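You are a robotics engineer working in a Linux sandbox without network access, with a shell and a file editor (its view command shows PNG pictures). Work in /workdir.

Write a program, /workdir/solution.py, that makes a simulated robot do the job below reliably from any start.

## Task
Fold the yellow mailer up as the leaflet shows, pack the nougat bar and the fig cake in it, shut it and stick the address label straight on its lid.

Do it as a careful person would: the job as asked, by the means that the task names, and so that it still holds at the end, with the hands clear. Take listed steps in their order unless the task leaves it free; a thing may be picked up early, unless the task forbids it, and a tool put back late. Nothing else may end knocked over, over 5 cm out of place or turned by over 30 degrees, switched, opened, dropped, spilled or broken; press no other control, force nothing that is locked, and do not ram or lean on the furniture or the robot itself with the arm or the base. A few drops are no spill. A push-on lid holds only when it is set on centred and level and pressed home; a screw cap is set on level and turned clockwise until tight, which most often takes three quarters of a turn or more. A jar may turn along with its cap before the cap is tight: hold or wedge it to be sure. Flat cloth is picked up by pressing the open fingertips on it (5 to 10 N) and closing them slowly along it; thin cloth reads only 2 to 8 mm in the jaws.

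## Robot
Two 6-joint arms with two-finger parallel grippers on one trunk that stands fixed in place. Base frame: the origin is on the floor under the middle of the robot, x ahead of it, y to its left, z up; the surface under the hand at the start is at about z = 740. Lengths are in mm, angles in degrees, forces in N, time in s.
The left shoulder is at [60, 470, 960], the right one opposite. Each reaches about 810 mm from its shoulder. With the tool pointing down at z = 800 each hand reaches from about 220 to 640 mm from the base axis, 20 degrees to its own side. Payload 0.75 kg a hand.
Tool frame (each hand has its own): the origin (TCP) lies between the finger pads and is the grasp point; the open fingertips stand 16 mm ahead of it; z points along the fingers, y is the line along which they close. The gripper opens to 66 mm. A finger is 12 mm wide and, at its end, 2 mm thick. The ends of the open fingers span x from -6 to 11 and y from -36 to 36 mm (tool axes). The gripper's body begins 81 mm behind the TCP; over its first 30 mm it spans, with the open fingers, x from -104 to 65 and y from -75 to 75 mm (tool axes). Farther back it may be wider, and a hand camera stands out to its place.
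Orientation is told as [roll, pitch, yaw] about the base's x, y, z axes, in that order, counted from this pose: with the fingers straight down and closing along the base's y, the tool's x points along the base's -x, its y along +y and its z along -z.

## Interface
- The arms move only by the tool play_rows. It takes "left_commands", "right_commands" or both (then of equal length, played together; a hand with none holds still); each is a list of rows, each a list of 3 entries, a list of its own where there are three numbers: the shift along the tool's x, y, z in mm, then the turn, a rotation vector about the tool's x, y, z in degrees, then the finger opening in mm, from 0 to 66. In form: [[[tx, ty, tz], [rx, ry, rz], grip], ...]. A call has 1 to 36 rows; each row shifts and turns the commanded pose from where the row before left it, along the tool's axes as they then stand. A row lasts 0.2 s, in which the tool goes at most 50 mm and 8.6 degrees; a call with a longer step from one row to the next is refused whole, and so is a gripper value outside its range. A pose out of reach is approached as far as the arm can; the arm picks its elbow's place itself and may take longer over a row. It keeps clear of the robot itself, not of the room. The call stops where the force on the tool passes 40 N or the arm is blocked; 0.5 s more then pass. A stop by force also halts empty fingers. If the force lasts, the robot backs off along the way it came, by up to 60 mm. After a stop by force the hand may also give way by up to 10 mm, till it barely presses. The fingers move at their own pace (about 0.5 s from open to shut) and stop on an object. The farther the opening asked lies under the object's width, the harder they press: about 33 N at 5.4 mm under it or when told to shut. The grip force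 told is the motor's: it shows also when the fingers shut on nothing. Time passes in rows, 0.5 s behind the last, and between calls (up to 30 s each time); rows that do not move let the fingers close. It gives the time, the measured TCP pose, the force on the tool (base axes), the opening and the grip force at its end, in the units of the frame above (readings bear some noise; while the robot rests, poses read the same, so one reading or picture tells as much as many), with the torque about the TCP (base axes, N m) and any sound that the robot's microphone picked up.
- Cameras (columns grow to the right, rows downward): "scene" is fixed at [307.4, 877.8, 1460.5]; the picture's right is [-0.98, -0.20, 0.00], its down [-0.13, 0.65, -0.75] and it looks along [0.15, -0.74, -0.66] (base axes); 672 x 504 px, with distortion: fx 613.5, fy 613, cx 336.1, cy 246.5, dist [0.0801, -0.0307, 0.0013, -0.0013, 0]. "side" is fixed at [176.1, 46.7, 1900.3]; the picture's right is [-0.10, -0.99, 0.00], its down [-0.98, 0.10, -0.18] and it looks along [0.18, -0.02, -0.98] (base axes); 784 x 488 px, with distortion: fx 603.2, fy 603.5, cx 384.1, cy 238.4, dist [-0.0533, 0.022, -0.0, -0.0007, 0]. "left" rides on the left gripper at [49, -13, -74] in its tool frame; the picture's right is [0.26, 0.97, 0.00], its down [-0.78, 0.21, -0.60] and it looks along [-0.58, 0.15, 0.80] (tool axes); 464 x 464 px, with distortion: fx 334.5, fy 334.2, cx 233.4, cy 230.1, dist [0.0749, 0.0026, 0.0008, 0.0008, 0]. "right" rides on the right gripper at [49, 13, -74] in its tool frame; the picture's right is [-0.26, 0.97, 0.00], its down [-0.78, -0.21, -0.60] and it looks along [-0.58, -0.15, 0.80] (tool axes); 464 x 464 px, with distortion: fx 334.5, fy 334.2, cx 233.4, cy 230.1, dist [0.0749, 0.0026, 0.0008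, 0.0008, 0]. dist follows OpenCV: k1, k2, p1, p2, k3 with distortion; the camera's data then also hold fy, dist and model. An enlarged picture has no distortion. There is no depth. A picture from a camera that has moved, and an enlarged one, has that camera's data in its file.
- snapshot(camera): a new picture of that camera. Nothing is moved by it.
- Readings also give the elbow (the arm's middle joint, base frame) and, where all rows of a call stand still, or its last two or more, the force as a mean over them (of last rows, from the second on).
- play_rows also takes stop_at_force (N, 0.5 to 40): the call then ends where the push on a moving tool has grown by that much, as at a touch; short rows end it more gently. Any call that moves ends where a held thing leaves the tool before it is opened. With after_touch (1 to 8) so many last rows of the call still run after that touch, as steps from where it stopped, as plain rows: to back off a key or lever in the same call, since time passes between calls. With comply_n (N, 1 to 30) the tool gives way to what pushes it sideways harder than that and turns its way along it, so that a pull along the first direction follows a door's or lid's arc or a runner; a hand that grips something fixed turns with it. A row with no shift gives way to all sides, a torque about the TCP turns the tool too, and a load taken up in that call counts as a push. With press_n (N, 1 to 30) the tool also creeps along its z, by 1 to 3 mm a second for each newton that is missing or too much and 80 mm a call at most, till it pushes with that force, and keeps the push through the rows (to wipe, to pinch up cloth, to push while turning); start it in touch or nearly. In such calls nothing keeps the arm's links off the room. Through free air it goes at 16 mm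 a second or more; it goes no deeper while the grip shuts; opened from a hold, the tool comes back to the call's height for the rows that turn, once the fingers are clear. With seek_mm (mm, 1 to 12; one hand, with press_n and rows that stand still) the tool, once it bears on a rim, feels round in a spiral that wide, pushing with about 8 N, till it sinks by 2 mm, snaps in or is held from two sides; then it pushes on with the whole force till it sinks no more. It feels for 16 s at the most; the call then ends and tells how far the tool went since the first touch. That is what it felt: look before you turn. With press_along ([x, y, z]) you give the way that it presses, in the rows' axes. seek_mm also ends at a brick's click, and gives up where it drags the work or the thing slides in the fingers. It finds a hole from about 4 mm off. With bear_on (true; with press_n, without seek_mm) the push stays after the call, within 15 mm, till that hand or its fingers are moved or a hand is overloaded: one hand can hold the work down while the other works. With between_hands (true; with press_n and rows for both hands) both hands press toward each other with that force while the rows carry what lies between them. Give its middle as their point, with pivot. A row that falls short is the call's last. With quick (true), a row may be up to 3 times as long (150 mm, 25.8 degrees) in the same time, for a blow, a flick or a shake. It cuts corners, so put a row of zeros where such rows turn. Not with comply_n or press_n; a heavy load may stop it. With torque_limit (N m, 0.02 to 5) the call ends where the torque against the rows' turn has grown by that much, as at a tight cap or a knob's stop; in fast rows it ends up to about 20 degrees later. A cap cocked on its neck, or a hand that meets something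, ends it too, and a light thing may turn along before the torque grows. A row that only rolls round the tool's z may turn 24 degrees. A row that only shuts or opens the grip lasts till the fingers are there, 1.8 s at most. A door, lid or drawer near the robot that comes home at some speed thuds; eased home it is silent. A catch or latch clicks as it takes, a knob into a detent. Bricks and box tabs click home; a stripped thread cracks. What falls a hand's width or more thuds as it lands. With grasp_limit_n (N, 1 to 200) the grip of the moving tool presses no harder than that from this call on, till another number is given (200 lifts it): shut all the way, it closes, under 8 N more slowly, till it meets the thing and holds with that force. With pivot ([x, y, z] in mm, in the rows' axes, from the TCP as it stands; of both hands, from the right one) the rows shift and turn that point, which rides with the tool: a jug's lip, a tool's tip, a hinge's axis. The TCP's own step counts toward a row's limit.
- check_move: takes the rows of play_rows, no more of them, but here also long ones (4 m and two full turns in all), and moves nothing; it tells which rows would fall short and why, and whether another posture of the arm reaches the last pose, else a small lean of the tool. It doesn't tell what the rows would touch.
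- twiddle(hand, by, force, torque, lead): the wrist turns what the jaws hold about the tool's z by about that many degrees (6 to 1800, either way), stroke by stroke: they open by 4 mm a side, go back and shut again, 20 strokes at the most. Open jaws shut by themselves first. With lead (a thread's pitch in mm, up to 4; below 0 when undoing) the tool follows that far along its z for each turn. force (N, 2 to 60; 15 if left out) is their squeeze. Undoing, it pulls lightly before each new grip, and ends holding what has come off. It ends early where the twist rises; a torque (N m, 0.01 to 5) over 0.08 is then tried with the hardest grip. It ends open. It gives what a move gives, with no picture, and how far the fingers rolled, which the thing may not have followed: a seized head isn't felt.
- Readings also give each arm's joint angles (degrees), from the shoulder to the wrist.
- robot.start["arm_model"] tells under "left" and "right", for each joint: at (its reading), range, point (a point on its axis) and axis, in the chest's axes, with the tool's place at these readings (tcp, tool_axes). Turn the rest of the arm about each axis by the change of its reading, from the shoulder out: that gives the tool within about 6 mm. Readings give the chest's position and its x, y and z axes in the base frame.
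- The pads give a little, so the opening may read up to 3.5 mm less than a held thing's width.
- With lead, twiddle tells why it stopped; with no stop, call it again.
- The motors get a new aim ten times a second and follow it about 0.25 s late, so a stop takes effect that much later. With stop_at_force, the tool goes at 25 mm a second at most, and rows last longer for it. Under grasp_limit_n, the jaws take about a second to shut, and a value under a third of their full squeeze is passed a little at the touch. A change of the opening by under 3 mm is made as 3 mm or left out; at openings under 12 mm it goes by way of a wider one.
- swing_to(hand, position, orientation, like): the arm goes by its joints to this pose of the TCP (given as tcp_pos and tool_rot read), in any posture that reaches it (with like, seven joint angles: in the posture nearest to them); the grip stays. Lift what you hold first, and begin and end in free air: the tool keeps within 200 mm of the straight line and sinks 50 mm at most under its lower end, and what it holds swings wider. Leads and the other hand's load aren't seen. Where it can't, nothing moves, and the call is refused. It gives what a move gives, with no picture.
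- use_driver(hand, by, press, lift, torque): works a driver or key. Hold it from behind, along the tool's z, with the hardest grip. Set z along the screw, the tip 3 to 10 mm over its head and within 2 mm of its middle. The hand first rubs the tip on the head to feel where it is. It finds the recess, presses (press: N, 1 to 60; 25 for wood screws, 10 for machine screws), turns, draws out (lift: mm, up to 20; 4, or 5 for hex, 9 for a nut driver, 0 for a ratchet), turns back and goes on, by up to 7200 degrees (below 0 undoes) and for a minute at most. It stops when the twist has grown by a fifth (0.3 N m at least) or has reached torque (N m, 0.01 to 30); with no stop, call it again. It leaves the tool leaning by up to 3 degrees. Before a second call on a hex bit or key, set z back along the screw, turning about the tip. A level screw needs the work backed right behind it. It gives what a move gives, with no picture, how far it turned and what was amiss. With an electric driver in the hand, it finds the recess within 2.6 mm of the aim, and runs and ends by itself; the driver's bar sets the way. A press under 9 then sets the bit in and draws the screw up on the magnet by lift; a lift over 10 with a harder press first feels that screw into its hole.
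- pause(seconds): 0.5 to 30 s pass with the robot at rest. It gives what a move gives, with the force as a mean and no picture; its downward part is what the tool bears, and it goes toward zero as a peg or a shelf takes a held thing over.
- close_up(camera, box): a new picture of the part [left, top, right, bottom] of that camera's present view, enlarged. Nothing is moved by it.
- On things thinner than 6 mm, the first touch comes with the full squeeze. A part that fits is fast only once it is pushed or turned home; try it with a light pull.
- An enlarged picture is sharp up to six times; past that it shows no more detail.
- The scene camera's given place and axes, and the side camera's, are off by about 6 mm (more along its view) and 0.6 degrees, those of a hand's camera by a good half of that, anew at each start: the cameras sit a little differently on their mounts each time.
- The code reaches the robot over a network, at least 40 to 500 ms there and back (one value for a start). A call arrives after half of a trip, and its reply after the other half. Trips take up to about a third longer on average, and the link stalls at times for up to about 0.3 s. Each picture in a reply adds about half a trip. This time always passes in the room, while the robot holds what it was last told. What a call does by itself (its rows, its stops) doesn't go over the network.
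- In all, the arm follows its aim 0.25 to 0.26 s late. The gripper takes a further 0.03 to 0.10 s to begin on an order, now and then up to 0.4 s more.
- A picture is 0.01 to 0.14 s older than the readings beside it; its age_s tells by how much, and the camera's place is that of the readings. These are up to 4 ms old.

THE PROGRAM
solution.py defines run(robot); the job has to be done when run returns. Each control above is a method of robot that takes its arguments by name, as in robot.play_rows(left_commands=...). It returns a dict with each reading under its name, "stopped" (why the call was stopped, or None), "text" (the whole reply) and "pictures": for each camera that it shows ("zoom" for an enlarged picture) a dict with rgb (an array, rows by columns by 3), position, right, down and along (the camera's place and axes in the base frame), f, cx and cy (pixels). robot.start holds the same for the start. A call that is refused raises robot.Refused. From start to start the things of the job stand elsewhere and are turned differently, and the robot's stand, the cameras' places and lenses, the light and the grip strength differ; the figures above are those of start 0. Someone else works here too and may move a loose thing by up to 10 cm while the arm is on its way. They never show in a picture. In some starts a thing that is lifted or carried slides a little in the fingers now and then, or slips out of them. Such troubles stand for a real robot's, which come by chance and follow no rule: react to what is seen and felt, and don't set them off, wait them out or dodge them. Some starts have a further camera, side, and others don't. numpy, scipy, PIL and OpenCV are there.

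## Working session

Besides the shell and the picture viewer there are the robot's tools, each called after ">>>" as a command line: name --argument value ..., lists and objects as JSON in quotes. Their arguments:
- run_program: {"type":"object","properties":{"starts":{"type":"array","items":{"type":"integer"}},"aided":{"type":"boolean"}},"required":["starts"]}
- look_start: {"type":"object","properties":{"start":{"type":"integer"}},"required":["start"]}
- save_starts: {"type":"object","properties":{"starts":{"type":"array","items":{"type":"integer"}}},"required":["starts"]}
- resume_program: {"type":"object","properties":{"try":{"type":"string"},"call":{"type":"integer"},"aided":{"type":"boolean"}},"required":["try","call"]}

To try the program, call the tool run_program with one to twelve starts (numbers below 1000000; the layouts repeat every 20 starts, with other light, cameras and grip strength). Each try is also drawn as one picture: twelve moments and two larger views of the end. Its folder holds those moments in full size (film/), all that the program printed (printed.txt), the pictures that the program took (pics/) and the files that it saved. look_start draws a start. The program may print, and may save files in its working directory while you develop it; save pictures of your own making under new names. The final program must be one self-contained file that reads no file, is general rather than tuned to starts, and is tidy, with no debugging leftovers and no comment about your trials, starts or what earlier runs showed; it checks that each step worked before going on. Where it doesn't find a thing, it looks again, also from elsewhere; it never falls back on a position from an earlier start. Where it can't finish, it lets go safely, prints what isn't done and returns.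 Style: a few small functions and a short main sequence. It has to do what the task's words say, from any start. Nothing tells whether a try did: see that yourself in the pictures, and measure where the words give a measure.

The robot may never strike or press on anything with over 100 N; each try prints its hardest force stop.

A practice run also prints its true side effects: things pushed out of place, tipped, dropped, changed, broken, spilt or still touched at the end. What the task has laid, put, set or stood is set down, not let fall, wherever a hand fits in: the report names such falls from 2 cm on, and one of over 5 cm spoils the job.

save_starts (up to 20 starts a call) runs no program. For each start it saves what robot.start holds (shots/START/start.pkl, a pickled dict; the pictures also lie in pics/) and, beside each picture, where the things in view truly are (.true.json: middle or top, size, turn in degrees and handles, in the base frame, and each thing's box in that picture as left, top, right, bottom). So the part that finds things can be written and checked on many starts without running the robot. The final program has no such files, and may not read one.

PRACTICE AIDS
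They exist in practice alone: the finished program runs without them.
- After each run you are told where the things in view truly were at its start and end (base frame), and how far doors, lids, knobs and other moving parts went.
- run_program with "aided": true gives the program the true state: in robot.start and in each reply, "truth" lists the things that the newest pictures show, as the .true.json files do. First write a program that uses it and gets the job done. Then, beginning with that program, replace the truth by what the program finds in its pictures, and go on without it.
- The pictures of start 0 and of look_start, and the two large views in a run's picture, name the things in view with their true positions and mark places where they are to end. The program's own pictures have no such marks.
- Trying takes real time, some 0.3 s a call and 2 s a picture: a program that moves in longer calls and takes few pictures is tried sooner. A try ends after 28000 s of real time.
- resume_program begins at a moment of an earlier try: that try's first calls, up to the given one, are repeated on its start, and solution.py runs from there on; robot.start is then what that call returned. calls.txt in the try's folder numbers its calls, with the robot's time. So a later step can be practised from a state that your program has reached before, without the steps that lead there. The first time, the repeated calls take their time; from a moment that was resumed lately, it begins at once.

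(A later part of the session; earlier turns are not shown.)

```bash
cd /workdir && cat src/d_*.py src/e_*.py src/f_*.py
```

```text
ARM_DOUBT=np.r_[1.5,1.5,1.5,4,2,3,0,.08,.08,.2,.3,0,6,6,6,.5,.5,.5,3,3,3,.35,.35,.35]
FIXED_CAMERA_DOUBT=np.array([8,8,10,.6,.6,.6])
MIDDLE=np.array([400,0,TABLE])
def told_pose(reading,hand):
    turn=Rotation.from_euler('xyz',reading[hand+'_tool_rot'],degrees=True).as_matrix()
    return pose(reading[hand+'_tcp_pos'],turn@np.diag([-1,1,-1]))
def told_joints(reading,hand):
    """The joint readings, refined by the finer reading of the tool's pose."""
    q=np.delete(reading[hand+'_joint angles'],2).astype(float); told=told_pose(reading,hand); weight=np.repeat([1,2],3)
    slope=jacobian(hand,q)*(weight*np.repeat([np.pi/180,1],3))[:,None]; error=change_between(told,forward(hand,q),told[:3,3])*weight
    return q+np.linalg.solve(slope.T@slope+4*np.eye(6),slope.T@error)
def weight_torques(hand,q):
    tool,points,directions=links(hand,q); masses=np.array([(points[1]+points[2])/2,(points[2]+points[3])/2,points[3]+tool[:3,2]*85])
    levers=np.array([(masses[first:]-point).sum(0) for point,first in zip(points,(0,0,1,2,2,2))])
    return .0085*(levers[:,0]*directions[:,1]-levers[:,1]*directions[:,0])
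class Rig:
    """Where the hands and cameras truly are, given what they read.

    An arm's errors are its joints' offsets, their sag under its weight, the shift of its foot and that of its camera.
    """
    def __init__(self,start):
        told={name:Camera(picture).pose for name,picture in start['pictures'].items()}
        self.mount={hand:inv(told_pose(start,hand))@told.pop(hand) for hand in HANDS}
        self.told=told; self.fixed=dict(told); self.errors={hand:np.zeros(len(ARM_DOUBT)) for hand in HANDS}; self.views=[]
    def tool(self,hand,q,errors=None):
        errors=self.errors[hand] if errors is None else errors
        return nudge(forward(hand,q+errors[:6]+errors[6:12]*weight_torques(hand,q)),errors[12:18],MIDDLE)
    def camera(self,hand,q,errors=None):
        errors=self.errors[hand] if errors is None else errors
        return self.tool(hand,q,errors)@nudge(self.mount[hand],errors[18:])
    def joints(self,hand,M,near=None):
        """Joint readings at which the tool truly is at a pose; None out of reach."""
        q=inverse(hand,M,near)
        for _ in range(3):
            if q is None: break
            q=inverse(hand,forward(hand,q)@inv(self.tool(hand,q))@M,q)
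        return q
    def add_view(self,hand,q,fit,where):
        """Notes how a hand's camera saw the mailer while it lay at a known pose."""
        covariance=fit.covariance[:6,:6]+np.diag([.5,.5,.5,.1,.1,.1])**2; seen=inv(fit.cameras[0].pose)@fit.mailer().pose
        self.views.append([where,hand,q,seen,np.linalg.cholesky(np.linalg.inv(covariance)).T])
    def solve(self):
        """Fits the arms' errors to all views. Gives the shift of the whole scene that goes with them."""
        def unpack(x):
            return about(MIDDLE,Rz(x[2]))@shift(x[0],x[1],0),dict(zip(HANDS,x[3:].reshape(2,-1)*ARM_DOUBT))
        def residuals(x):
            moved,errors=unpack(x); parts=[x[3:]]
            for where,hand,q,seen,weight in self.views:
                parts.append(weight@change_between(self.camera(hand,q,errors[hand])@seen,moved@where,where[:3,3]))
            for name,told in self.told.items(): parts.append(change_between(moved@self.fixed[name],told,told[:3,3])/FIXED_CAMERA_DOUBT)
            return np.concatenate(parts)
        start=np.concatenate([np.zeros(3)]+[self.errors[hand]/(ARM_DOUBT+1e-9) for hand in HANDS])
        result=least_squares(residuals,start,loss='soft_l1',f_scale=2,max_nfev=8); moved,self.errors=unpack(result.x)
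        self.fixed={name:moved@where for name,where in self.fixed.items()}
        for view in self.views: view[0]=moved@view[0]
        note('solve',len(self.views),round(result.cost,1),result.x[:3],*[self.errors[hand][:6] for hand in HANDS])
        return moved
STIFFNESS=np.array([2.8,3.6,6.5,1.,2.2,.25])
LAG_RISING=np.array([.2,.85,.4,.3,.35,.3])
LAG_FALLING=np.array([-.2,-1.45,-.55,-.3,-.45,-.3])
ROW_LIMIT=np.array([49,8.5])
NO_FORCE=np.zeros(3)
SIGHT=unit([0,-.25,1])
PLATE=np.array([[-200,-700,815],[172,700,845]])
HAND_POINTS=np.unique(np.concatenate([(piece[:,None]*t+piece*(1-t)).reshape(-1,3) for piece in hand_shape(50) for t in (.25,.5)]).round(),axis=0)
class Aim(NamedTuple):
    """A tool pose, the opening of the fingers (None leaves it) and the force that the tool is to exert there."""
    pose:np.ndarray
    grip:float=None
    force:np.ndarray=NO_FORCE
def rows_between(A,B,grip,count):
    steps=[inv(blend(A,B,i/count))@blend(A,B,(i+1)/count) for i in range(count)]
    return [[step[:3,3].tolist(),rotvec(step[:3,:3]).tolist(),float(grip)] for step in steps]
def box_gap(points,low,high): return np.linalg.norm(np.maximum(np.maximum(low-points,points-high),0),axis=-1).min()
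def rod_gap(points,a,b): return np.linalg.norm(points-a-np.outer(np.clip((points-a)@(b-a)/((b-a)@(b-a)),0,1),b-a),axis=1).min()
class Arm:
    """One soft arm. Its motors are led by what friction and the wanted force will take."""
    def __init__(self,bench,hand):
        self.bench=bench; self.hand=hand; self.grip=self.width(); self.hold=self.picked_at=None; self.way=np.zeros(6); self.forget_aim()
    def forget_aim(self):
        self.q=self.sprung=self.sent=self.joints(); self.force=NO_FORCE; self.bias=np.zeros(6)
    def joints(self): return told_joints(self.bench.reading,self.hand)
    def width(self): return self.bench.reading[self.hand+'_width']
    def squeeze(self): return self.bench.reading[self.hand+'_gripper_force']
    def at(self): return self.bench.rig.tool(self.hand,self.joints())
    def aim(self): return self.bench.rig.tool(self.hand,self.q)
    def solve(self,M,near=None):
        q=self.bench.rig.joints(self.hand,M,near)
        if not within_limits(q): raise Trouble(f'the {self.hand} hand cannot reach {M[:3,3].round()}')
        return q
    def reaches(self,M):
        q=self.bench.rig.joints(self.hand,M); return within_limits(q,4) and q[2]>28 and q[4]>15 and self.plate_gap(q)>8
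    def plate_gap(self,q): return box_gap(apply(forward(self.hand,q),HAND_POINTS),*PLATE)
    def lead(self,q,force):
        """What to tell the motors so that the joints get to q and the tool exerts a force."""
        sprung=q+jacobian(self.hand,q)[:3].T@force/1000/STIFFNESS
        self.way=np.clip(self.way+(sprung-self.sprung)/.25,-1,1); self.q,self.sprung,self.force=q,sprung,force
        return sprung+self.bias+(LAG_RISING*(1+self.way)+LAG_FALLING*(1-self.way))/2
    def go(self,*aims,**options): self.bench.go({self:list(aims)},**options)
    def set_grip(self,width,wait=3,**options): self.go(Aim(self.aim(),width,self.force),wait=wait,**options)
    def unload(self): self.go(Aim(self.aim()))
    def back_off(self,distance): self.go(Aim(self.aim()@shift(0,0,-distance)))
    def rise(self,height): self.go(Aim(shift(0,0,height)@self.aim()))
    def trim(self): self.bias=self.bias+(self.q-self.joints())/2
    def settle(self,tries=3):
        """Works off what is left between the tool and its aim."""
        for _ in range(tries):
            if apart(self.at(),self.aim())[0]<1.2: return
            error=self.q-self.joints(); turning=(np.abs(error)>.12)&(error*self.way<=0)
            self.way=np.where(turning,np.sign(error),self.way)
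            self.bench.send({self:[(np.where(turning,self.q+.8*np.where(error>0,LAG_RISING,LAG_FALLING),self.sent+error),self.grip)]})
    def body(self,q,width):
        """Convex pieces of the gripper and the arm in the base frame."""
        tool=self.bench.rig.tool(self.hand,q); joints=links(self.hand,q)[1]; cube=corners(*[(-23,23)]*3)
        return [apply(tool,piece) for piece in hand_shape(width)]+[np.r_[joints[i]+cube,joints[i+1]+cube] for i in (1,2)]
    def gap(self,q,width,obstacles,floor=TABLE):
        """Least distance of the gripper and the forearm from some points, the table and the robot's own plate."""
        tool=self.bench.rig.tool(self.hand,q); local=apply(inv(tool),obstacles); pieces=hand_shape(width)
        own=apply(tool,np.concatenate(pieces)); joints=links(self.hand,q)[1]
        gaps=[box_gap(local,piece.min(0),piece.max(0)) for piece in pieces]
        return min(*gaps,rod_gap(obstacles,joints[2],joints[3])-40,own[:,2].min()-floor,self.plate_gap(q))
    def route(self,M,width):
        """Joint angles along the shortest of a few detours to a pose that keeps clear of everything."""
        obstacles=self.bench.obstacles(self); goal=self.solve(M); rig=self.bench.rig; routes=[]
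        raised=lambda A:[[]]+[[rig.joints(self.hand,shift(*offset)@A)] for offset in ((0,0,60),(0,0,150),(-50,60*SIDE[self.hand],110))]
        for leave in raised(self.aim()):
            for arrive in raised(M):
                for middle in ([],[self.solve(self.rest)]):
                    keys=[self.q,*leave,*middle,*arrive,goal]
                    if all(map(within_limits,keys[1:])): routes.append(between(keys,[3.5,3.5,4,7,7,8]))
        ends=self.gap(self.q,width,obstacles),self.gap(goal,width,obstacles); best=-np.inf,None
        for path in sorted(routes,key=len):
            ramp=np.arange(len(path)); wanted=np.minimum(np.minimum(ends[0]+3*ramp,ends[1]+3*ramp[::-1])-2,25)
            margin=min(self.gap(q,width,obstacles)-least for q,least in zip(path,wanted))
            if margin>best[0]+2: best=margin,path
            if margin>=0: break
        note('   route',self.hand,len(best[1]),'margin %.0f'%best[0],np.round(ends),only=best[0]<0 or min(ends)<8)
        return best[1]
    def travel(self,aim,wait=0):
        """Goes to a pose through free air, in whatever way the joints need."""
        grip=self.grip if aim.grip is None else aim.grip
        self.bench.run({self:[(q,grip,NO_FORCE) for q in self.route(aim.pose,max(grip,self.grip))]},wait)
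    def idle(self): return apart(self.aim(),self.rest)[0]<40
    def park(self):
        if not self.idle(): self.travel(Aim(self.rest))
    def mirrored(self,R):
        """For the right hand, the mirror image of an orientation meant for the left one."""
        flip=np.diag([1,SIDE[self.hand],1]); return flip@R@flip
    def view_pose(self,target,R,distance):
        """Free tool pose with the given orientation from which the camera looks at a target, or past it; else None."""
        camera=pose([0,0,0],R)@self.bench.rig.mount[self.hand]; obstacles=self.bench.obstacles(self)
        position=np.clip(target-apply(camera,SIGHT*distance),[230,-600,830],[560,600,1100])
        for share in np.arange(0,.8,.1):
            M=pose(position+share*([340,200*SIDE[self.hand],900]-position),R)
            if self.reaches(M) and self.gap(self.solve(M),66,obstacles)>35: return M
    def view_poses(self,target,distance,tilt):
        """Free poses for looking at a target from several sides, the best aimed first."""
        outward=np.degrees(np.arctan2(*(target-shoulder(self.hand))[1::-1])); mount=self.bench.rig.mount[self.hand]
        poses=[self.view_pose(target,lean(tilt,outward+turn,-90),distance) for turn in (0,50,-50,100,-100)]
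        miss=lambda M:np.linalg.norm(apply(inv(M@mount),target)-distance*SIGHT)//30
        return sorted([M for M in poses if M is not None],key=miss)
class Arms:
    """Both arms, and the link to the robot."""
    def __init__(self,robot):
        self.robot=robot; self.reading=robot.start; self.rig=Rig(robot.start); self.heard=''
        self.arms={hand:Arm(self,hand) for hand in HANDS}
    def go(self,aims,step=25,turn=7,wait=0,**options):
        """Moves arms together along straight lines through their aims."""
        aims={arm:[aim] if isinstance(aim,Aim) else aim for arm,aim in aims.items()}; paths={arm:[] for arm in aims}
        last={arm:(Aim(arm.aim(),arm.grip,arm.force),arm.q) for arm in aims}
        for i in range(max(map(len,aims.values()))):
            legs={arm:(*last[arm],way[min(i,len(way)-1)]) for arm,way in aims.items()}
            count=max(int(max(*apart(a.pose,b.pose)/[step,turn],np.linalg.norm(b.force-a.force)/6,1)+.99) for a,_,b in legs.values())
            for arm,(a,q,b) in legs.items():
                grip=a.grip if b.grip is None else b.grip
                for t in np.arange(1,count+1)/count:
                    q=arm.solve(blend(a.pose,b.pose,t),q); paths[arm].append((q,grip,a.force+(b.force-a.force)*t))
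                last[arm]=Aim(b.pose,grip,b.force),q
        self.run(paths,wait,**options)
    def follow(self,aims_at,values,step=40,**options):
        """Moves arms through the aims that a function gives for each of some values."""
        aims=[aims_at(value) for value in values]
        self.go({arm:[entry[arm] for entry in aims] for arm in aims[0]},step,**options)
    def run(self,paths,wait=0,**options):
        self.send({arm:[(arm.lead(q,force),grip) for q,grip,force in path+path[-1:]*wait] for arm,path in paths.items()},**options)
    def send(self,orders,**options):
        """Plays lists of motor angles and openings, in as few calls as fit."""
        done=0; length=max(map(len,orders.values()))
        while done<length:
            rows={arm:[] for arm in orders}; source=[]
            while done<length:
                legs={arm:(forward(arm.hand,arm.sent),forward(arm.hand,order[done][0])) for arm,order in orders.items()}
                count=max(int(max(apart(*leg)/ROW_LIMIT))+1 for leg in legs.values())
                if source and len(source)+count>36: break
                for arm,order in orders.items():
                    arm.sent,arm.grip=order[done]; rows[arm]+=rows_between(*legs[arm],arm.grip,count)
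                source+=[done]*count; done+=1
            self.reading=self.robot.play_rows(**{arm.hand+'_commands':rows[arm] for arm in rows},**options)
            self.heard+=str(self.reading.get('heard','')); why=self.reading['stopped'] or ''
            if 'left the tool' in why:
                done=source[int(why.split('row ')[1].split()[0])-1]
                for arm in self.arms.values():
                    orders.setdefault(arm,[(arm.sent,arm.grip)]*length); arm.sent=arm.joints()
            elif why or 'short' in self.reading['text']:
                for arm in self.arms.values(): arm.forget_aim()
                note('TEXT',[x for x in self.reading['text'].split('\n') if 'short' in x]); raise Trouble(why or 'an arm fell short of its aim')
CELL=10
MAP_X,MAP_Y,MAP_Z=np.arange(220,800,CELL),np.arange(-480,680,CELL),TABLE+np.arange(2,280,20)
VOXELS=corners(MAP_X,MAP_Y,MAP_Z).reshape(len(MAP_X),len(MAP_Y),len(MAP_Z),3)
BLANK_MIDDLE=np.array([0,50,0])
WORK_SPACE=corners(np.arange(250,620,40),np.arange(-200,260,40),[TABLE,TABLE+100])
CALIBRATION_VIEWS=((0,-58,-60,380),(10,-58,10,340),(35,-58,35,300),(35,-108,-20,300),(-15,-58,-100,300),(40,-3,-160,300),(15,-58,170,340),(30,-58,120,260))
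class Bench(Arms):
    """The arms with what they know of the table: the mailer, and the space that was seen to be empty."""
    def __init__(self,robot):
        super().__init__(robot); self.mailer=None; self.empty=np.zeros(VOXELS.shape[:3],bool)
        self.lens={name:Camera(picture) for name,picture in robot.start['pictures'].items()}
        for arm in self.arms.values(): arm.rest=self.rest_pose(arm)
    def rest_pose(self,arm):
        """A pose beside the work from which the hand's camera sees it and the arm hides the least from the fixed ones."""
        def hidden(M):
            cameras=[Camera(self.robot.start['pictures'][name]) for name in self.rig.fixed]
            for camera in cameras:
                for piece in arm.body(arm.solve(M),66): camera.hide(piece)
            return -sum(camera.sample(WORK_SPACE)[1].mean() for camera in cameras)-abs(M[1,3])/4000
        places=[np.array([x,y*SIDE[arm.hand],1000]) for x in (250,330,450) for y in (310,420)]
        return min([pose(place,lean(10,np.degrees(np.arctan2(*(MIDDLE-place)[1::-1])),-90)) for place in places],key=hidden)
    def picture(self,name,points=None):
        """A new picture of a hand's camera, or a fixed camera's close-up of some points."""
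        if name in HANDS:
            camera=Camera(self.robot.snapshot(camera=name)['pictures'][name]); camera.play=2.
            camera.pose=self.rig.camera(name,self.arms[name].joints())
        else:
            pixels=self.lens[name].project(points,self.rig.fixed[name]); size=self.lens[name].size
            box=np.r_[np.clip(pixels.min(0)-20,0,size-60),np.clip(pixels.max(0)+20,60,size)]
            camera=Camera(self.robot.close_up(camera=name,box=box.tolist())['pictures']['zoom']); camera.pose=self.rig.fixed[name]
        for hand,arm in self.arms.items():
            for piece in arm.body(arm.joints(),arm.width())[:6 if hand==name else None]: camera.hide(piece,3 if hand==name else 6)
        camera.hide(corners(np.linspace(*PLATE[:,0],9),np.linspace(*PLATE[:,1],29),PLATE[:,2])); camera.name=name
        return camera
    def pictures(self,points):
        """New pictures of some points by all cameras that have them in view."""
        def sees(hand):
            return self.lens[hand].sample(points,self.rig.camera(hand,self.arms[hand].joints()))[1].mean()>.25
        return [self.picture(name,points) for name in [*self.rig.fixed,*filter(sees,HANDS)]]
    def carve(self,camera):
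        """Notes as empty the space through which a picture shows the table or the flat blank."""
        camera.rgb=cv2.blur(camera.rgb,(3,3)); colour,shown=camera.sample(VOXELS); eye=camera.pose[:3,3]
        foot=eye+(VOXELS-eye)*((eye[2]-TABLE)/np.maximum(eye[2]-VOXELS[...,2:],1))
        on_blank=np.linalg.norm(foot-apply(self.mailer.pose,BLANK_MIDDLE),axis=-1)<260
        self.empty|=shown&(bare_table(colour,camera.rgb)|on_blank&(like_card(colour)>.6))
    def heights(self):
        """How many levels of the map may be filled over each place."""
        return ndimage.grey_opening(np.cumprod(~self.empty,axis=2).sum(2),2)
    def things(self):
        """Points on the surface of whatever stands round the mailer."""
        filled=np.arange(len(MAP_Z))<self.heights()[...,None]; surface=filled&~ndimage.binary_erosion(filled,border_value=1)
        return VOXELS[surface&(np.indices(filled.shape).sum(0)%2==0)]+10*EZ
    def obstacles(self,arm):
        """Points on all that an arm has to keep clear of."""
        other=self.arms[HANDS[arm.hand=='left']]; pieces=other.body(other.q,other.grip)
        points=[piece+(piece[::-1]-piece)*share for piece in pieces for share in (0,.15,.3,.45)]
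        if self.mailer is not None: points+=[self.mailer.points(),self.things()]
        return np.concatenate(points)
    def fit(self,cameras,doubt,or_else=()):
        """Fits the mailer to some pictures, and searches round its believed place if they don't bear it out there."""
        mailer=self.mailer; doubt=np.r_[doubt,list(mailer.doubt.values())]; fits=[Fit(cameras,Mailer(mailer.pose,mailer.angles|other),doubt) for other in ({},*or_else)]
        fit=max(fits,key=lambda fit:fit.support()+3*(fit is fits[0]))
        if fit.score()<.7:
            fit=max(fit,Fit(cameras,Mailer(search_mailer(cameras,mailer,128,40),mailer.angles),doubt),key=Fit.score)
        return fit
    def look(self,tag='',aloft=False,by=None,or_else=()):
        """Updates the belief about the mailer. With by, it is placed as that arm's own camera has it."""
        doubt=(10,10,10,3,3,4) if aloft else (8,8,1 if by else .5,.4,.4,3); cameras=self.pictures(self.mailer.points())
        for camera in cameras:
            if by: camera.play=.2 if camera.name==by.hand else 3.
        fit=self.fit(cameras,doubt,or_else)
        for arm in self.arms.values():
            if fit.score()<.6 and arm.idle():
                for M in arm.view_poses(self.mailer.points().mean(0),380,0)[:1]:
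                    arm.travel(Aim(M),wait=1); fit=self.fit(self.pictures(self.mailer.points()),doubt,or_else); arm.park()
        checked(self,fit,tag)
        if fit.score()<.55: raise Trouble('the mailer is not where it should be')
        seen=fit.mailer(); self.mailer.pose=seen.pose; self.mailer.angles=seen.angles
        if not aloft: self.mailer.pose=pose(seen.pose[:3,3] if by else [*seen.pose[:2,3],TABLE],Rz(yaw_of(seen.pose)))
        for name,spread in zip(NAMES[1:],fit.spread[6:]): self.mailer.doubt[name]=max(spread,min(self.mailer.doubt[name],4))
        for arm in self.arms.values():
            if arm.hold: arm.hold.renew()
    def find_blank(self):
        """Finds the flat blank, and by it where the fixed cameras truly are."""
        cameras=[self.picture(name,VOXELS[:45,15:90,0].reshape(-1,3)-[100,0,0]) for name in self.rig.fixed]
        places=corners(np.arange(100,700,8),np.arange(-350,450,8),[TABLE])
        card=places[sum(like_card(colour)*shown for colour,shown in (camera.sample(places) for camera in cameras))>.5]
        if len(card)<300: raise Trouble('there is no flat mailer in view')
        guess=Mailer(pose(np.median(card,axis=0),np.eye(3))); self.mailer=Mailer(search_mailer(cameras,guess,128,180))
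        doubt=np.r_[15,15,12,.7,.7,3,list(self.mailer.doubt.values())]
        for name in self.rig.fixed:
            camera=self.picture(name,self.mailer.points()); fit=Fit([camera],self.mailer,doubt)
            note('fixed',name,round(fit.score(),2),fit.change[:6],fit.spread[:6])
            if fit.score()>.4: self.rig.fixed[name]=camera.pose=self.mailer.pose@inv(fit.mailer().pose)@camera.pose
        for name in self.rig.fixed: self.carve(self.picture(name,VOXELS[::5,::5,0].reshape(-1,3)))
    def calibrate(self,arm):
        """Shows the flat blank to a hand's camera from many postures, to learn how the arm's readings err."""
        used=0
        for tilt,azimuth,roll,distance in CALIBRATION_VIEWS:
            M=arm.view_pose(apply(self.mailer.pose,BLANK_MIDDLE),arm.mirrored(lean(tilt,azimuth,roll)),distance)
            if M is None: continue
            arm.travel(Aim(M,66),wait=1); camera=self.picture(arm.hand); camera.play=.01
            doubt=np.r_[np.repeat([15,4] if used<3 else [8,2],3),list(self.mailer.doubt.values())]
            guess=Mailer(search_mailer([camera],self.mailer,64,16)); fit=Fit([camera],guess,doubt)
            if used>2 and apart(fit.mailer().pose,self.mailer.pose)[0]>10 or fit.score()<.6:
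                self.look('moved?'); fit=Fit([camera],Mailer(search_mailer([camera],self.mailer,64,16)),doubt)
            note('view',arm.hand,round(fit.score(),2),len(fit.matched),change_between(fit.mailer().pose,self.mailer.pose,self.mailer.pose[:3,3]),arm.q.round())
            if fit.score()>.6:
                self.rig.add_view(arm.hand,arm.joints(),fit,self.mailer.pose); used+=1
                if used in (1,3,5): self.mailer.pose=self.rig.solve()@self.mailer.pose
                camera.pose=self.mailer.pose@inv(fit.mailer().pose)@camera.pose; self.carve(camera)
        if used<4: raise Trouble(f'the {arm.hand} camera does not make out the mailer')
        self.mailer.pose=self.rig.solve()@self.mailer.pose; arm.park()
```

```bash
cd /workdir && cat src/g_*.py src/h_*.py src/i_*.py src/j_*.py
```

```text
STAGE=np.array([450,10,-100])
PLACES=np.arange(275,520,10),np.arange(-120,200,10),np.arange(-180,180,10)
DRAG_SPOTS=[(side*x,y) for side in (1,-1) for x,y in ((128,0),(190,0),(120,85),(120,-85),(108,183),(45,256))]
def blank_pose(place):
    """Pose of the flat blank whose middle lies at x, y and a turn."""
    return on_table(*place)@shift(*-BLANK_MIDDLE)
def blank_place(mailer): return np.r_[apply(mailer.pose,BLANK_MIDDLE)[:2],yaw_of(mailer.pose)]
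def crowding(bench):
    """For each of the places, how hard the flat blank would crowd the other things there."""
    free=bench.heights()==0; free[:3]=True
    room=CELL*(ndimage.distance_transform_edt(free)-ndimage.distance_transform_edt(~free))
    rim=MARK_PLACE[MARK_BEYOND<0][::3]-BLANK_MIDDLE; middles=corners(*PLACES[:2],[0])-[MAP_X[0],MAP_Y[0],0]; costs=[]
    for yaw in PLACES[2]:
        cells=(middles[:,None]+rim@Rz(yaw).T)[...,:2].transpose(2,0,1)/CELL
        costs.append((np.maximum(25-ndimage.map_coordinates(room,cells,order=1,mode='nearest'),0)**2).sum(1)/25)
    return np.array(costs).T.reshape([len(axis) for axis in PLACES])
def plan_drag(bench):
    """Places that lead the blank through free room to where its front wall can be raised."""
    cost=crowding(bench); grid=corners(*PLACES).reshape(*cost.shape,3); steps=corners(*[(-1,0,1)]*3).astype(int)
    goal=np.unravel_index((cost+(((grid-STAGE)/[3.5,8,3])**2).sum(-1)).argmin(),cost.shape); lengths=np.linalg.norm(steps,axis=1)
    left=np.full(cost.shape,1e6)
    for _ in range(80):
        left[goal]=0; left=ndimage.grey_erosion(left,structure=-lengths.reshape(3,3,3),mode='wrap')+cost/20+.01; left[[0,-1]]=left[:,[0,-1]]=1e6
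    left[goal]=0; here=blank_place(bench.mailer); offset=grid-here; offset[...,2]=wrap(offset[...,2])
    cell=np.unravel_index((np.linalg.norm(offset,axis=-1)+left/1e3).argmin(),cost.shape); path=[here]
    while cell!=goal and len(path)<100:
        near=(cell+steps)%cost.shape; cell=tuple(near[(left[tuple(near.T)]+lengths+1e3*(lengths==0)).argmin()])
        path.append(np.r_[grid[cell][:2],path[-1][2]+wrap(grid[cell][2]-path[-1][2])])
def drag_aim(arm,place,spot,height,force=0):
    point=apply(blank_pose(place),[*spot,height])
    return Aim(tip(point,Ry(np.interp(point[0],[260,380],[25,0]))@arm.mirrored(lean(20,-90,180))),0,-force*EZ)
def drag_spots(bench,path):
    """Two spots far apart on the blank's small flaps that the hands can follow along a path; None if there are none."""
    things=bench.things(); places=[*path[::2],path[-1]]
    def free(arm,spot):
        poses=[drag_aim(arm,place,spot,3).pose for place in places]
        return all(arm.reaches(M) and arm.gap(arm.solve(M),0,things,0)>18 for M in poses)
    def spread(pair):
        ways=np.array([Rz(place[2])[:2,:2]@np.subtract(*pair) for place in places])
        return min(ways[:,1].min()+100,np.linalg.norm(ways[0]),300)-abs(ways[:,0]).max()/10
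    left,right=[[spot for spot in DRAG_SPOTS if free(arm,spot)] for arm in bench.arms.values()]
    pair=max([(a,b) for a in left for b in right],key=spread,default=None)
    return pair if pair and spread(pair)>150 else None
def drag(bench,path):
    """Leads the flat blank along some places, or the first of them, with a fingertip of each hand."""
    while (spots:=drag_spots(bench,path)) is None:
        if len(path)<3: raise Trouble('the hands cannot get at the flat mailer')
        path=path[:-1]
    path=ndimage.uniform_filter1d(np.r_[path[:1],path,path[-1:]],3,axis=0,mode='nearest'); note('spots',spots,path[-1])
    def aims(place,*how): return {arm:drag_aim(arm,place,spot,*how) for arm,spot in zip(bench.arms.values(),spots)}
    for arm,aim in aims(path[0],45).items(): arm.travel(aim)
    bench.go(aims(path[0],12)); bench.go(aims(path[0],3),step=5); bench.go(aims(path[0],3,6))
    bench.follow(lambda place:aims(place,3,6),path,step=5,wait=1); tr(bench,'dragged')
    bench.go(aims(path[-1],3)); bench.go(aims(path[-1],45)); bench.mailer.pose=blank_pose(path[-1]); bench.look('dragged')
def lane(bench,x,y,left=235,right=240,reach=85):
    """The y nearest to a wanted one that leaves so much room to the things on the left and on the right, about some x."""
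    things=bench.things(); ys=things[np.abs(things[:,0]-x)<reach,1]
    low,high=ys[ys<-120].max(initial=-999)+right,ys[ys>120].min(initial=999)-left; note('lane',x,y,low,high)
    return np.clip(np.clip(y,low,high) if low<high else (2*low+high)/3,y-50,y+60)
def place_blank(bench):
    for _ in range(12):
        path=plan_drag(bench); way=np.abs(path-path[0]); note('plan',path[0],path[-1],len(path))
        if (way[-1]<[14,18,8]).all(): return
        drag(bench,path[np.cumprod((way<[150,150,52]).all(1))>0])
    raise Trouble('the flat mailer does not follow the fingers')
class End:
    """The mailer as one hand has it before it: that hand's end is +x, so that one set of moves serves both."""
    def __init__(self,bench,hand):
        self.bench=bench; self.hand=hand; self.near=bench.arms[hand]; self.far=bench.arms[HANDS[hand=='left']]
        self.flip=np.diag([-SIDE[hand],1,1,1.]); self.flip_tool=np.diag([1,-SIDE[hand],1,1.])
    def other(self): return End(self.bench,self.far.hand)
    def name(self,panel): return panel if panel in PANELS else f'{self.hand} {panel}'
    def named(self,**angles): return {self.name(panel):angle for panel,angle in angles.items()}
    def __getitem__(self,panel): return self.bench.mailer.angles[self.name(panel)]
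    def __setitem__(self,panel,angle): self.bench.mailer.bend(self.name(panel),angle)
    def panel(self,panel): return self.flip@panel_poses(self.bench.mailer.angles)[self.name(panel)]@self.flip
    def local(self,M): return inv(self.bench.mailer.pose@self.flip)@M@self.flip_tool
    def aim(self,M,grip=None,force=NO_FORCE):
        """The aim in the base frame for a tool pose and a force in this end's frame."""
        frame=self.bench.mailer.pose@self.flip; return Aim(frame@M@self.flip_tool,grip,frame[:3,:3]@force)
class Hold:
    """A hand's pinch on one panel of the mailer."""
    def __init__(self,end,panel,grasp=None):
        self.end=end; self.panel=panel; self.grasp=grasp; end.near.hold=self
        if grasp is None: self.renew()
    def renew(self): self.grasp=inv(self.end.panel(self.panel))@self.end.local(self.end.near.aim())
    def pose(self): return self.end.aim(self.end.panel(self.panel)@self.grasp).pose
def pinch(x,y,heading,camera_side):
    """Tool pose that takes the flat blank by its faces at x, y."""
    return tip([x,y,CARD/2],axes(Rz(heading)@EX,x=camera_side*Rz(heading)@EY))
def shut_on(end,panel,grasp=None):
    """Shuts the fingers on a panel, and makes sure by their opening that they have it."""
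    arm=end.near; least,most=(6,12) if panel=='outer' else (1,4.5); arm.set_grip(0); tr(end.bench,'pinched '+panel)
    if not least<arm.width()<most: raise Trouble(f'the {arm.hand} hand missed the {panel} panel')
    Hold(end,panel,grasp)
def take(end,panel,grasp):
    """Goes to a panel along the fingers and pinches it. The grasp is the tool's pose on the flat blank."""
    arm=end.near; around=end.aim(end.panel(panel)@grasp,30)
    arm.travel(Aim(around.pose@shift(0,0,-72),30)); arm.go(around,step=15); arm.settle(); shut_on(end,panel,grasp)
def let_go(arm,width=26,distance=70):
    arm.hold=None; arm.unload(); arm.set_grip(width); arm.back_off(distance)
def carry(bench,where=None,press=3,step=12,turn=4,wait=0,along=dict,**angles):
    """Moves the mailer to a pose and its creases to some angles; the hands that pinch it go along."""
    mailer=bench.mailer; start=mailer.pose; where=start if where is None else where
    holders=[arm for arm in bench.arms.values() if arm.hold]; bends={name:(mailer.angles[name],angle) for name,angle in angles.items()}
    distance,angle=apart(start,where); count=int(max(distance/step,(angle+max([abs(b-a) for a,b in bends.values()],default=0))/turn))+1
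    def aims(share):
        mailer.pose=blend(start,where,share)
        for name,(a,b) in bends.items(): mailer.bend(name,a+(b-a)*share)
        return {arm:Aim(arm.hold.pose(),0,-press*EZ) for arm in holders}|along()
    bench.follow(aims,np.arange(1,count+1)/count,wait=wait)
    for arm in holders:
        if arm.width()<.8: arm.hold=None; raise Trouble(f'the mailer slipped out of the {arm.hand} hand')
def polar(radius,angle,beside=0): return Ry(-angle)@[radius,0,-beside]
def raise_front(end):
    """One hand lifts the blank's front edge, rolls a fingertip under it, pushes the wall up and pinches it.

    The other hand holds the blank down: behind the back crease while the edge hangs by friction, then on the base.
    """
    bench=end.bench; lifter,holder=end.near,end.far; place_blank(bench); front=pose([30,-59,CARD/2],Rz(-90))
    def hold(height,force=NO_FORCE,rock=9):
        return end.aim(finger([24,70,height],Rz(12)@Rx(-rock)@lean(40,0,90),66,EY),66,force)
    def corner(point,tilt,skew,yaw,width,force):
        R=Rz(yaw)@Ry(tilt)@axes(-EZ,y=EX)@Ry(skew); return end.aim(front@pose(point-R@[-3,width/2,14.5],R),width,front[:3,:3]@force)
    def stand(height,force=NO_FORCE): return corner(np.array([64.5,0,height-CARD/2]),5,2,-8,30,force)
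    def arc(key):
        angle,radius,inward,upward,*posture,rock=key; end['front']=angle
        return {lifter:corner(polar(radius,angle,CARD/2),*posture,polar(-inward,angle,-upward)),holder:hold(5,-(2+.5*inward)*EY-17*EZ,rock)}
    def move(*keys): bench.follow(arc,keys,step=8,turn=4); tr(bench,'front %d'%keys[-1][0],TRUTH.get('back'),TRUTH.get('@front',{}).get('centre'))
    holder.travel(hold(37)); lifter.travel(stand(35),wait=1); bench.look('edge',by=lifter)
    bench.go({holder:hold(12),lifter:stand(8)}); holder.settle(2); lifter.settle(2)
    bench.go({holder:[hold(5),hold(5,-17*EZ)],lifter:[stand(0),stand(0,-6*EZ)]},step=4)
    move((0,60,16,-2,5,2,-8,30,9)); move((4,60,16,1,5,2,-8,30,9),(13,60,16,1,5,2,-8,30,9))
    move((13,60,16,1,5,-20,-8,30,9),(13,60,16,1,18,-20,13,30,9))
    move((20,59.5,13,3,25,-20,13,30,8),(26,59.5,10,6,26,-20,13,30,3))
    move(*[(*key,7,26,-20,13,30,-1) for key in ((32,59,8),(40,58,6),(50,56,5))],(60,52,4,7,24,-17,6,30,-1),(72,45,0,7,18,-15,0,30,-1))
    bench.look('pushed',or_else=[{'front':0}])
    if end['front']<45: raise Trouble('the front wall slipped off the finger')
    move(*[(72,radius,0,6,18,-15,0,width,-1) for radius,width in ((43,20),(36,12),(36,6),(36,2.8))])
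    shut_on(end,'front'); holder.go(hold(15)); holder.back_off(130); holder.park(); bench.look('front held')
def crease_front(end):
    """Bends the front wall far enough over to make it stay up."""
    bench=end.bench; carry(bench,front=90,press=7); carry(bench,on_table(330,lane(bench,330,45),-88),front=100)
    carry(bench,front=144,press=8,wait=1); tr(bench,'over'); carry(bench,front=95); bench.look('creased')
def sloped(x,y,height,slope,roll):
    """Pose of the blank lifted at its front, with its far end on the table."""
    return on_table(x,y,-90)@about([-62,0,0],Ry(-roll))@shift(0,0,height)@about([0,59,0],Rx(-slope))
BACK_GRASP=pinch(80,89,214,1)
def hand_over(end,y):
    """The other hand holds the blank up by its front wall, so that this one can take the back wall."""
    bench=end.bench; arm=end.near
    for slope,x,aside in ((8,345,10),(16,340,5),(25,330,-10),(37,305,-31)):
        carry(bench,sloped(x,y+aside,225.5*cos_sin(slope)[1],slope,slope*.4),0,20,6,front=np.interp(slope,[0,37],[90,58]))
    tr(bench,'tipped'); bench.mailer.pose=end.far.at()@inv(end.far.aim())@bench.mailer.pose
    end['back']=15; around=shift(0,0,-6)@end.panel('back')@BACK_GRASP
    arm.travel(end.aim(shift(0,0,30)@around@shift(0,0,-80),60))
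    arm.go(end.aim(around@shift(0,0,-70)),end.aim(around),step=15); arm.settle(); tr(bench,'around')
    arm.go(end.aim(end.panel('back')@BACK_GRASP,0)); shut_on(end,'back',BACK_GRASP)
    carry(bench,sloped(335,y,85,15,5),0,front=75,back=45); tr(bench,'half')
def raise_back(end):
    bench=end.bench; y=lane(bench,410,20,right=265,reach=120)
    if end['back']<45: hand_over(end,y)
    else: take(end,'back',BACK_GRASP)
    carry(bench,on_table(390,y+10,-90),front=92,back=80); tr(bench,'down')
    let_go(end.far,24,60); end.far.park(); carry(bench,back=108,press=8,wait=1); tr(bench,'over'); carry(bench,back=91)
    carry(bench,on_table(455,lane(bench,465,30,left=255),-90)); carry(bench,press=12,wait=1); bench.look('walls')
def fold_ear(end,wall,farthest):
    """Pushes the ear of the front or back wall in, and beyond, so that it stays there."""
    bench=end.bench; arm=end.near; ear=wall+' ear'; sign=1 if wall=='back' else -1; slant=cos_sin(end[wall])[0]
    def aims(angle):
        end[ear]=np.clip(angle,0,178); by=lambda *values:np.interp(angle,[0,60,90,160],values); height=by(21,22,23,23)
        R=Rz(sign*by(5,-2,-6,-18 if wall=='back' else -9))@Ry(by(52,55,58,62))@axes(-EZ,x=EX)
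        point=[95,59-CARD/2+height*slant,height]+Rz(-angle)@[by(42,41,40,37),by(10,5,5,4),0]
        return {arm:end.aim(tip(point*[1,sign,1],R),0)}
    before=end[ear]; start=aims(min(before,60)-18)[arm].pose; end[ear]=before
    arm.travel(Aim(shift(0,0,75)@start@shift(0,0,-35),0)); arm.go(Aim(shift(0,0,20)@start@shift(0,0,-15)),Aim(start),step=15)
    bench.follow(aims,np.ravel(between([[min(before,60)-18],[farthest]],8)),wait=1); tr(bench,'ear in')
    bench.follow(aims,np.ravel(between([[farthest],[72]],6))); end[ear]=80; arm.back_off(30); arm.rise(60)
    bench.look(ear,or_else=[end.named(**{ear:0})])
def under_side(end):
    """Gets a finger under the side's flaps while the other hand tips the mailer, and keeps it under their edge as it is set down."""
    bench=end.bench; arm=end.near; flat=bench.mailer.pose; frame=flat@end.flip; by_back_wall=end.far.hold.panel=='back'
    if by_back_wall: y,height,tipped=24,16,flat@about([0,-59,0],Rx(36))
    else: y,height,tipped=0,72,shift(0,0,52)@frame@about([-100,0,0],Ry(-12))@end.flip
    def at(x,z): return Aim(frame@tip([x,y,z],Ry(42)@axes(-EZ,x=-EY))@end.flip_tool,0)
    def under_edge():
        x,_,z=apply(inv(frame)@bench.mailer.pose@end.flip,[98,y*1.5,0]); return {arm:at(x+np.sqrt(121**2-(height+30-z)**2)-12,height)}
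    arm.travel(at(255,height+60)); carry(bench,tipped,2,wait=1,**{'back':76} if by_back_wall else {}); tr(bench,'tipped')
    arm.go(at(234,height),under_edge()[arm],step=12); tr(bench,'at edge')
    carry(bench,flat,10,step=8,along=under_edge,**{'back':80} if by_back_wall else {}); tr(bench,'lowered')
    return [(8,2,2,35,y,42,0,0,0,0),(30,4,4,24,y-10,42,0,0,0,0)] if by_back_wall else [(50,5,5,22,y,42,0,0,0,0)]
def roll_side(end):
    """Raises the outer wall and rolls the inner one over the ears, with one finger holding the front wall upright.

    A key gives the three creases' angles; where the finger is on the inner wall; the hand's leans, turn and opening; and its push.
    """
    bench=end.bench; arm=end.near; slip=0; front_is_loose=end.far.hold.panel=='back'; sprung=end['top'],end['inner']
    def aims(key):
        end['outer'],top,inner,radius,y,outward,forward,yaw,width,force=key; end['top'],end['inner']=np.maximum((top,inner),sprung)
        flap=end.panel('inner'); R=Ry(outward)@Rx(forward)@Rz(-yaw)@axes(-EZ,x=-EY); force=max(force,6*(end['top']>top+15))
        return {arm:end.aim(tip(apply(flap,[164+radius,y+slip,-1.5]),R,-width/2),width,force*flap[:3,2])}
    def spanning(top,inner,radius,y,reach,height,force):
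        """The key at which the second finger is so far in front of the first, and at this height."""
        top_now,inner_now=np.maximum((top,inner),sprung); drop=61.6+6.8*cos_sin(top_now)[0]+radius*cos_sin(top_now+inner_now)[0]-height
        return 90,top,inner,radius,y,4,np.degrees(np.arctan2(drop,reach)),-92,min(np.hypot(drop,reach),66),force
    def move(tag,*more,wait=1):
        keys.extend(more); bench.follow(aims,between(keys,[5,6,6,4,6,6,6,7,6,4]),wait=wait); del keys[:-1]; tr(bench,tag)
    if end['outer']<25: keys=under_side(end)
    else:
        keys=[(end['outer']-15,*sprung,20,-6,48,0,0,0,0)]; start=aims(keys[0])[arm]
        arm.travel(Aim(shift(0,0,30)@start.pose@shift(0,0,-40),0)); arm.go(start,step=15)
    move('half',(60,8,6,17,-6,48,0,0,0,0)); bench.look('half',or_else=[end.named(outer=0,top=0,inner=0)])
    if end['outer']<40: raise Trouble('the side flaps slipped off the finger')
    if front_is_loose: carry(bench,press=12,back=87); bench.look('wall')
    move('up',(78,16,8,19,-38,30,8,-30,0,0),(90,34,10,19,-41,6,8,-92,0,3))
    for ear in ('front ear','back ear'): bench.mailer.bend(end.name(ear),90,2)
    bench.look('up')
    move('open',spanning(38,10,18,-41,66,68,3),wait=3); move('over',spanning(42,10,18,-40,54,39,3)); end['front']=88
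    move('upright',spanning(54,12,17,-34,29,46.5,3))
    for tried in range(3*front_is_loose):
        bench.look('upright',or_else=[{'front':55}]); miss=88-end['front']
        if miss>16: raise Trouble('the finger missed the front wall')
        if abs(miss)<2.4 or tried==2: break
        slip+=miss; move('again',keys[0])
    move('flat',spanning(88,12,16,-34,28.8,41.3,7)); move('locked',spanning(98,18,18,-34,29.2,40,10)); slip=0
    move('swung',spanning(98,20,20,-34,54,37,8),(90,98,22,20,-32,4,12,-140,56,8),(90,98,24,20,-30,10,10,-180,45,7)); bench.look('swung')
    move('deep',(90,92,40,32,-30,8,8,-180,52,3),(90,90,50,45,-30,6,6,-180,52,2)); move('rolled',(90,88,72,46,-28,3,4,-180,27,1)); move('home',(90,88,82,46,-26,0,2,-180,17,0))
    seat_tabs(end)
def seat_tabs(end):
    """Clamps the rolled wall and rocks the hand, bearing down more each time, till the tabs click into the base."""
    bench=end.bench; arm=end.near; bench.heard=''
    def rock(tilt,x=95,force=0):
        arm.go(end.aim(tip([x,-26,17],Ry(tilt)@Rx(2)@axes(-EZ,x=EY)),0,-force*EZ),turn=2,wait=1); tr(bench,'rock %d %d'%(tilt,force))
    for tilt in (3,6,9,12): rock(tilt,90+tilt/3)
    for force in (0,6,10,13,13,13):
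        rock(0,force=force); rock(-7,force=force)
        if 'click' in bench.heard: break
        rock(7,force=force)
    else: raise Trouble(f'the tabs of the {end.hand} wall do not click')
    end['top']=end['inner']=90; arm.unload(); arm.set_grip(30); arm.back_off(70); bench.look('rolled')
def press_top(end):
    """Presses the rolled wall down, so that its tabs go home."""
    def at(height,force=0): return end.aim(tip([92,-15,height],axes(-EZ,x=EY)),0,-force*EZ)
    arm=end.near; arm.go(at(75),at(68)); arm.settle(); arm.go(at(62),at(62,18),step=4,wait=1); tr(end.bench,'pressed'); arm.go(at(62),at(100))
    for panel in ('outer','top','inner','front ear','back ear','front','back'): end.bench.mailer.bend(end.name(panel),90,.5 if ' ' in end.name(panel) else 1.5)
def take_side(end):
    """This hand takes hold of its finished side wall, and the other one lets go."""
    take(end,'outer',inv(end.panel('outer'))@tip([94.8,-20,18],Rx(6)@axes(-EZ,x=EY)))
    if end.far.hold: let_go(end.far,30,25); end.far.rise(60); end.far.back_off(45); end.far.park()
    end.bench.look('holds side')
def slide_to(bench,x,y):
    for arm in bench.arms.values():
        if not arm.hold: arm.park()
    carry(bench,on_table(x,y,-90)); carry(bench,press=12,wait=1); bench.look('slid')
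```

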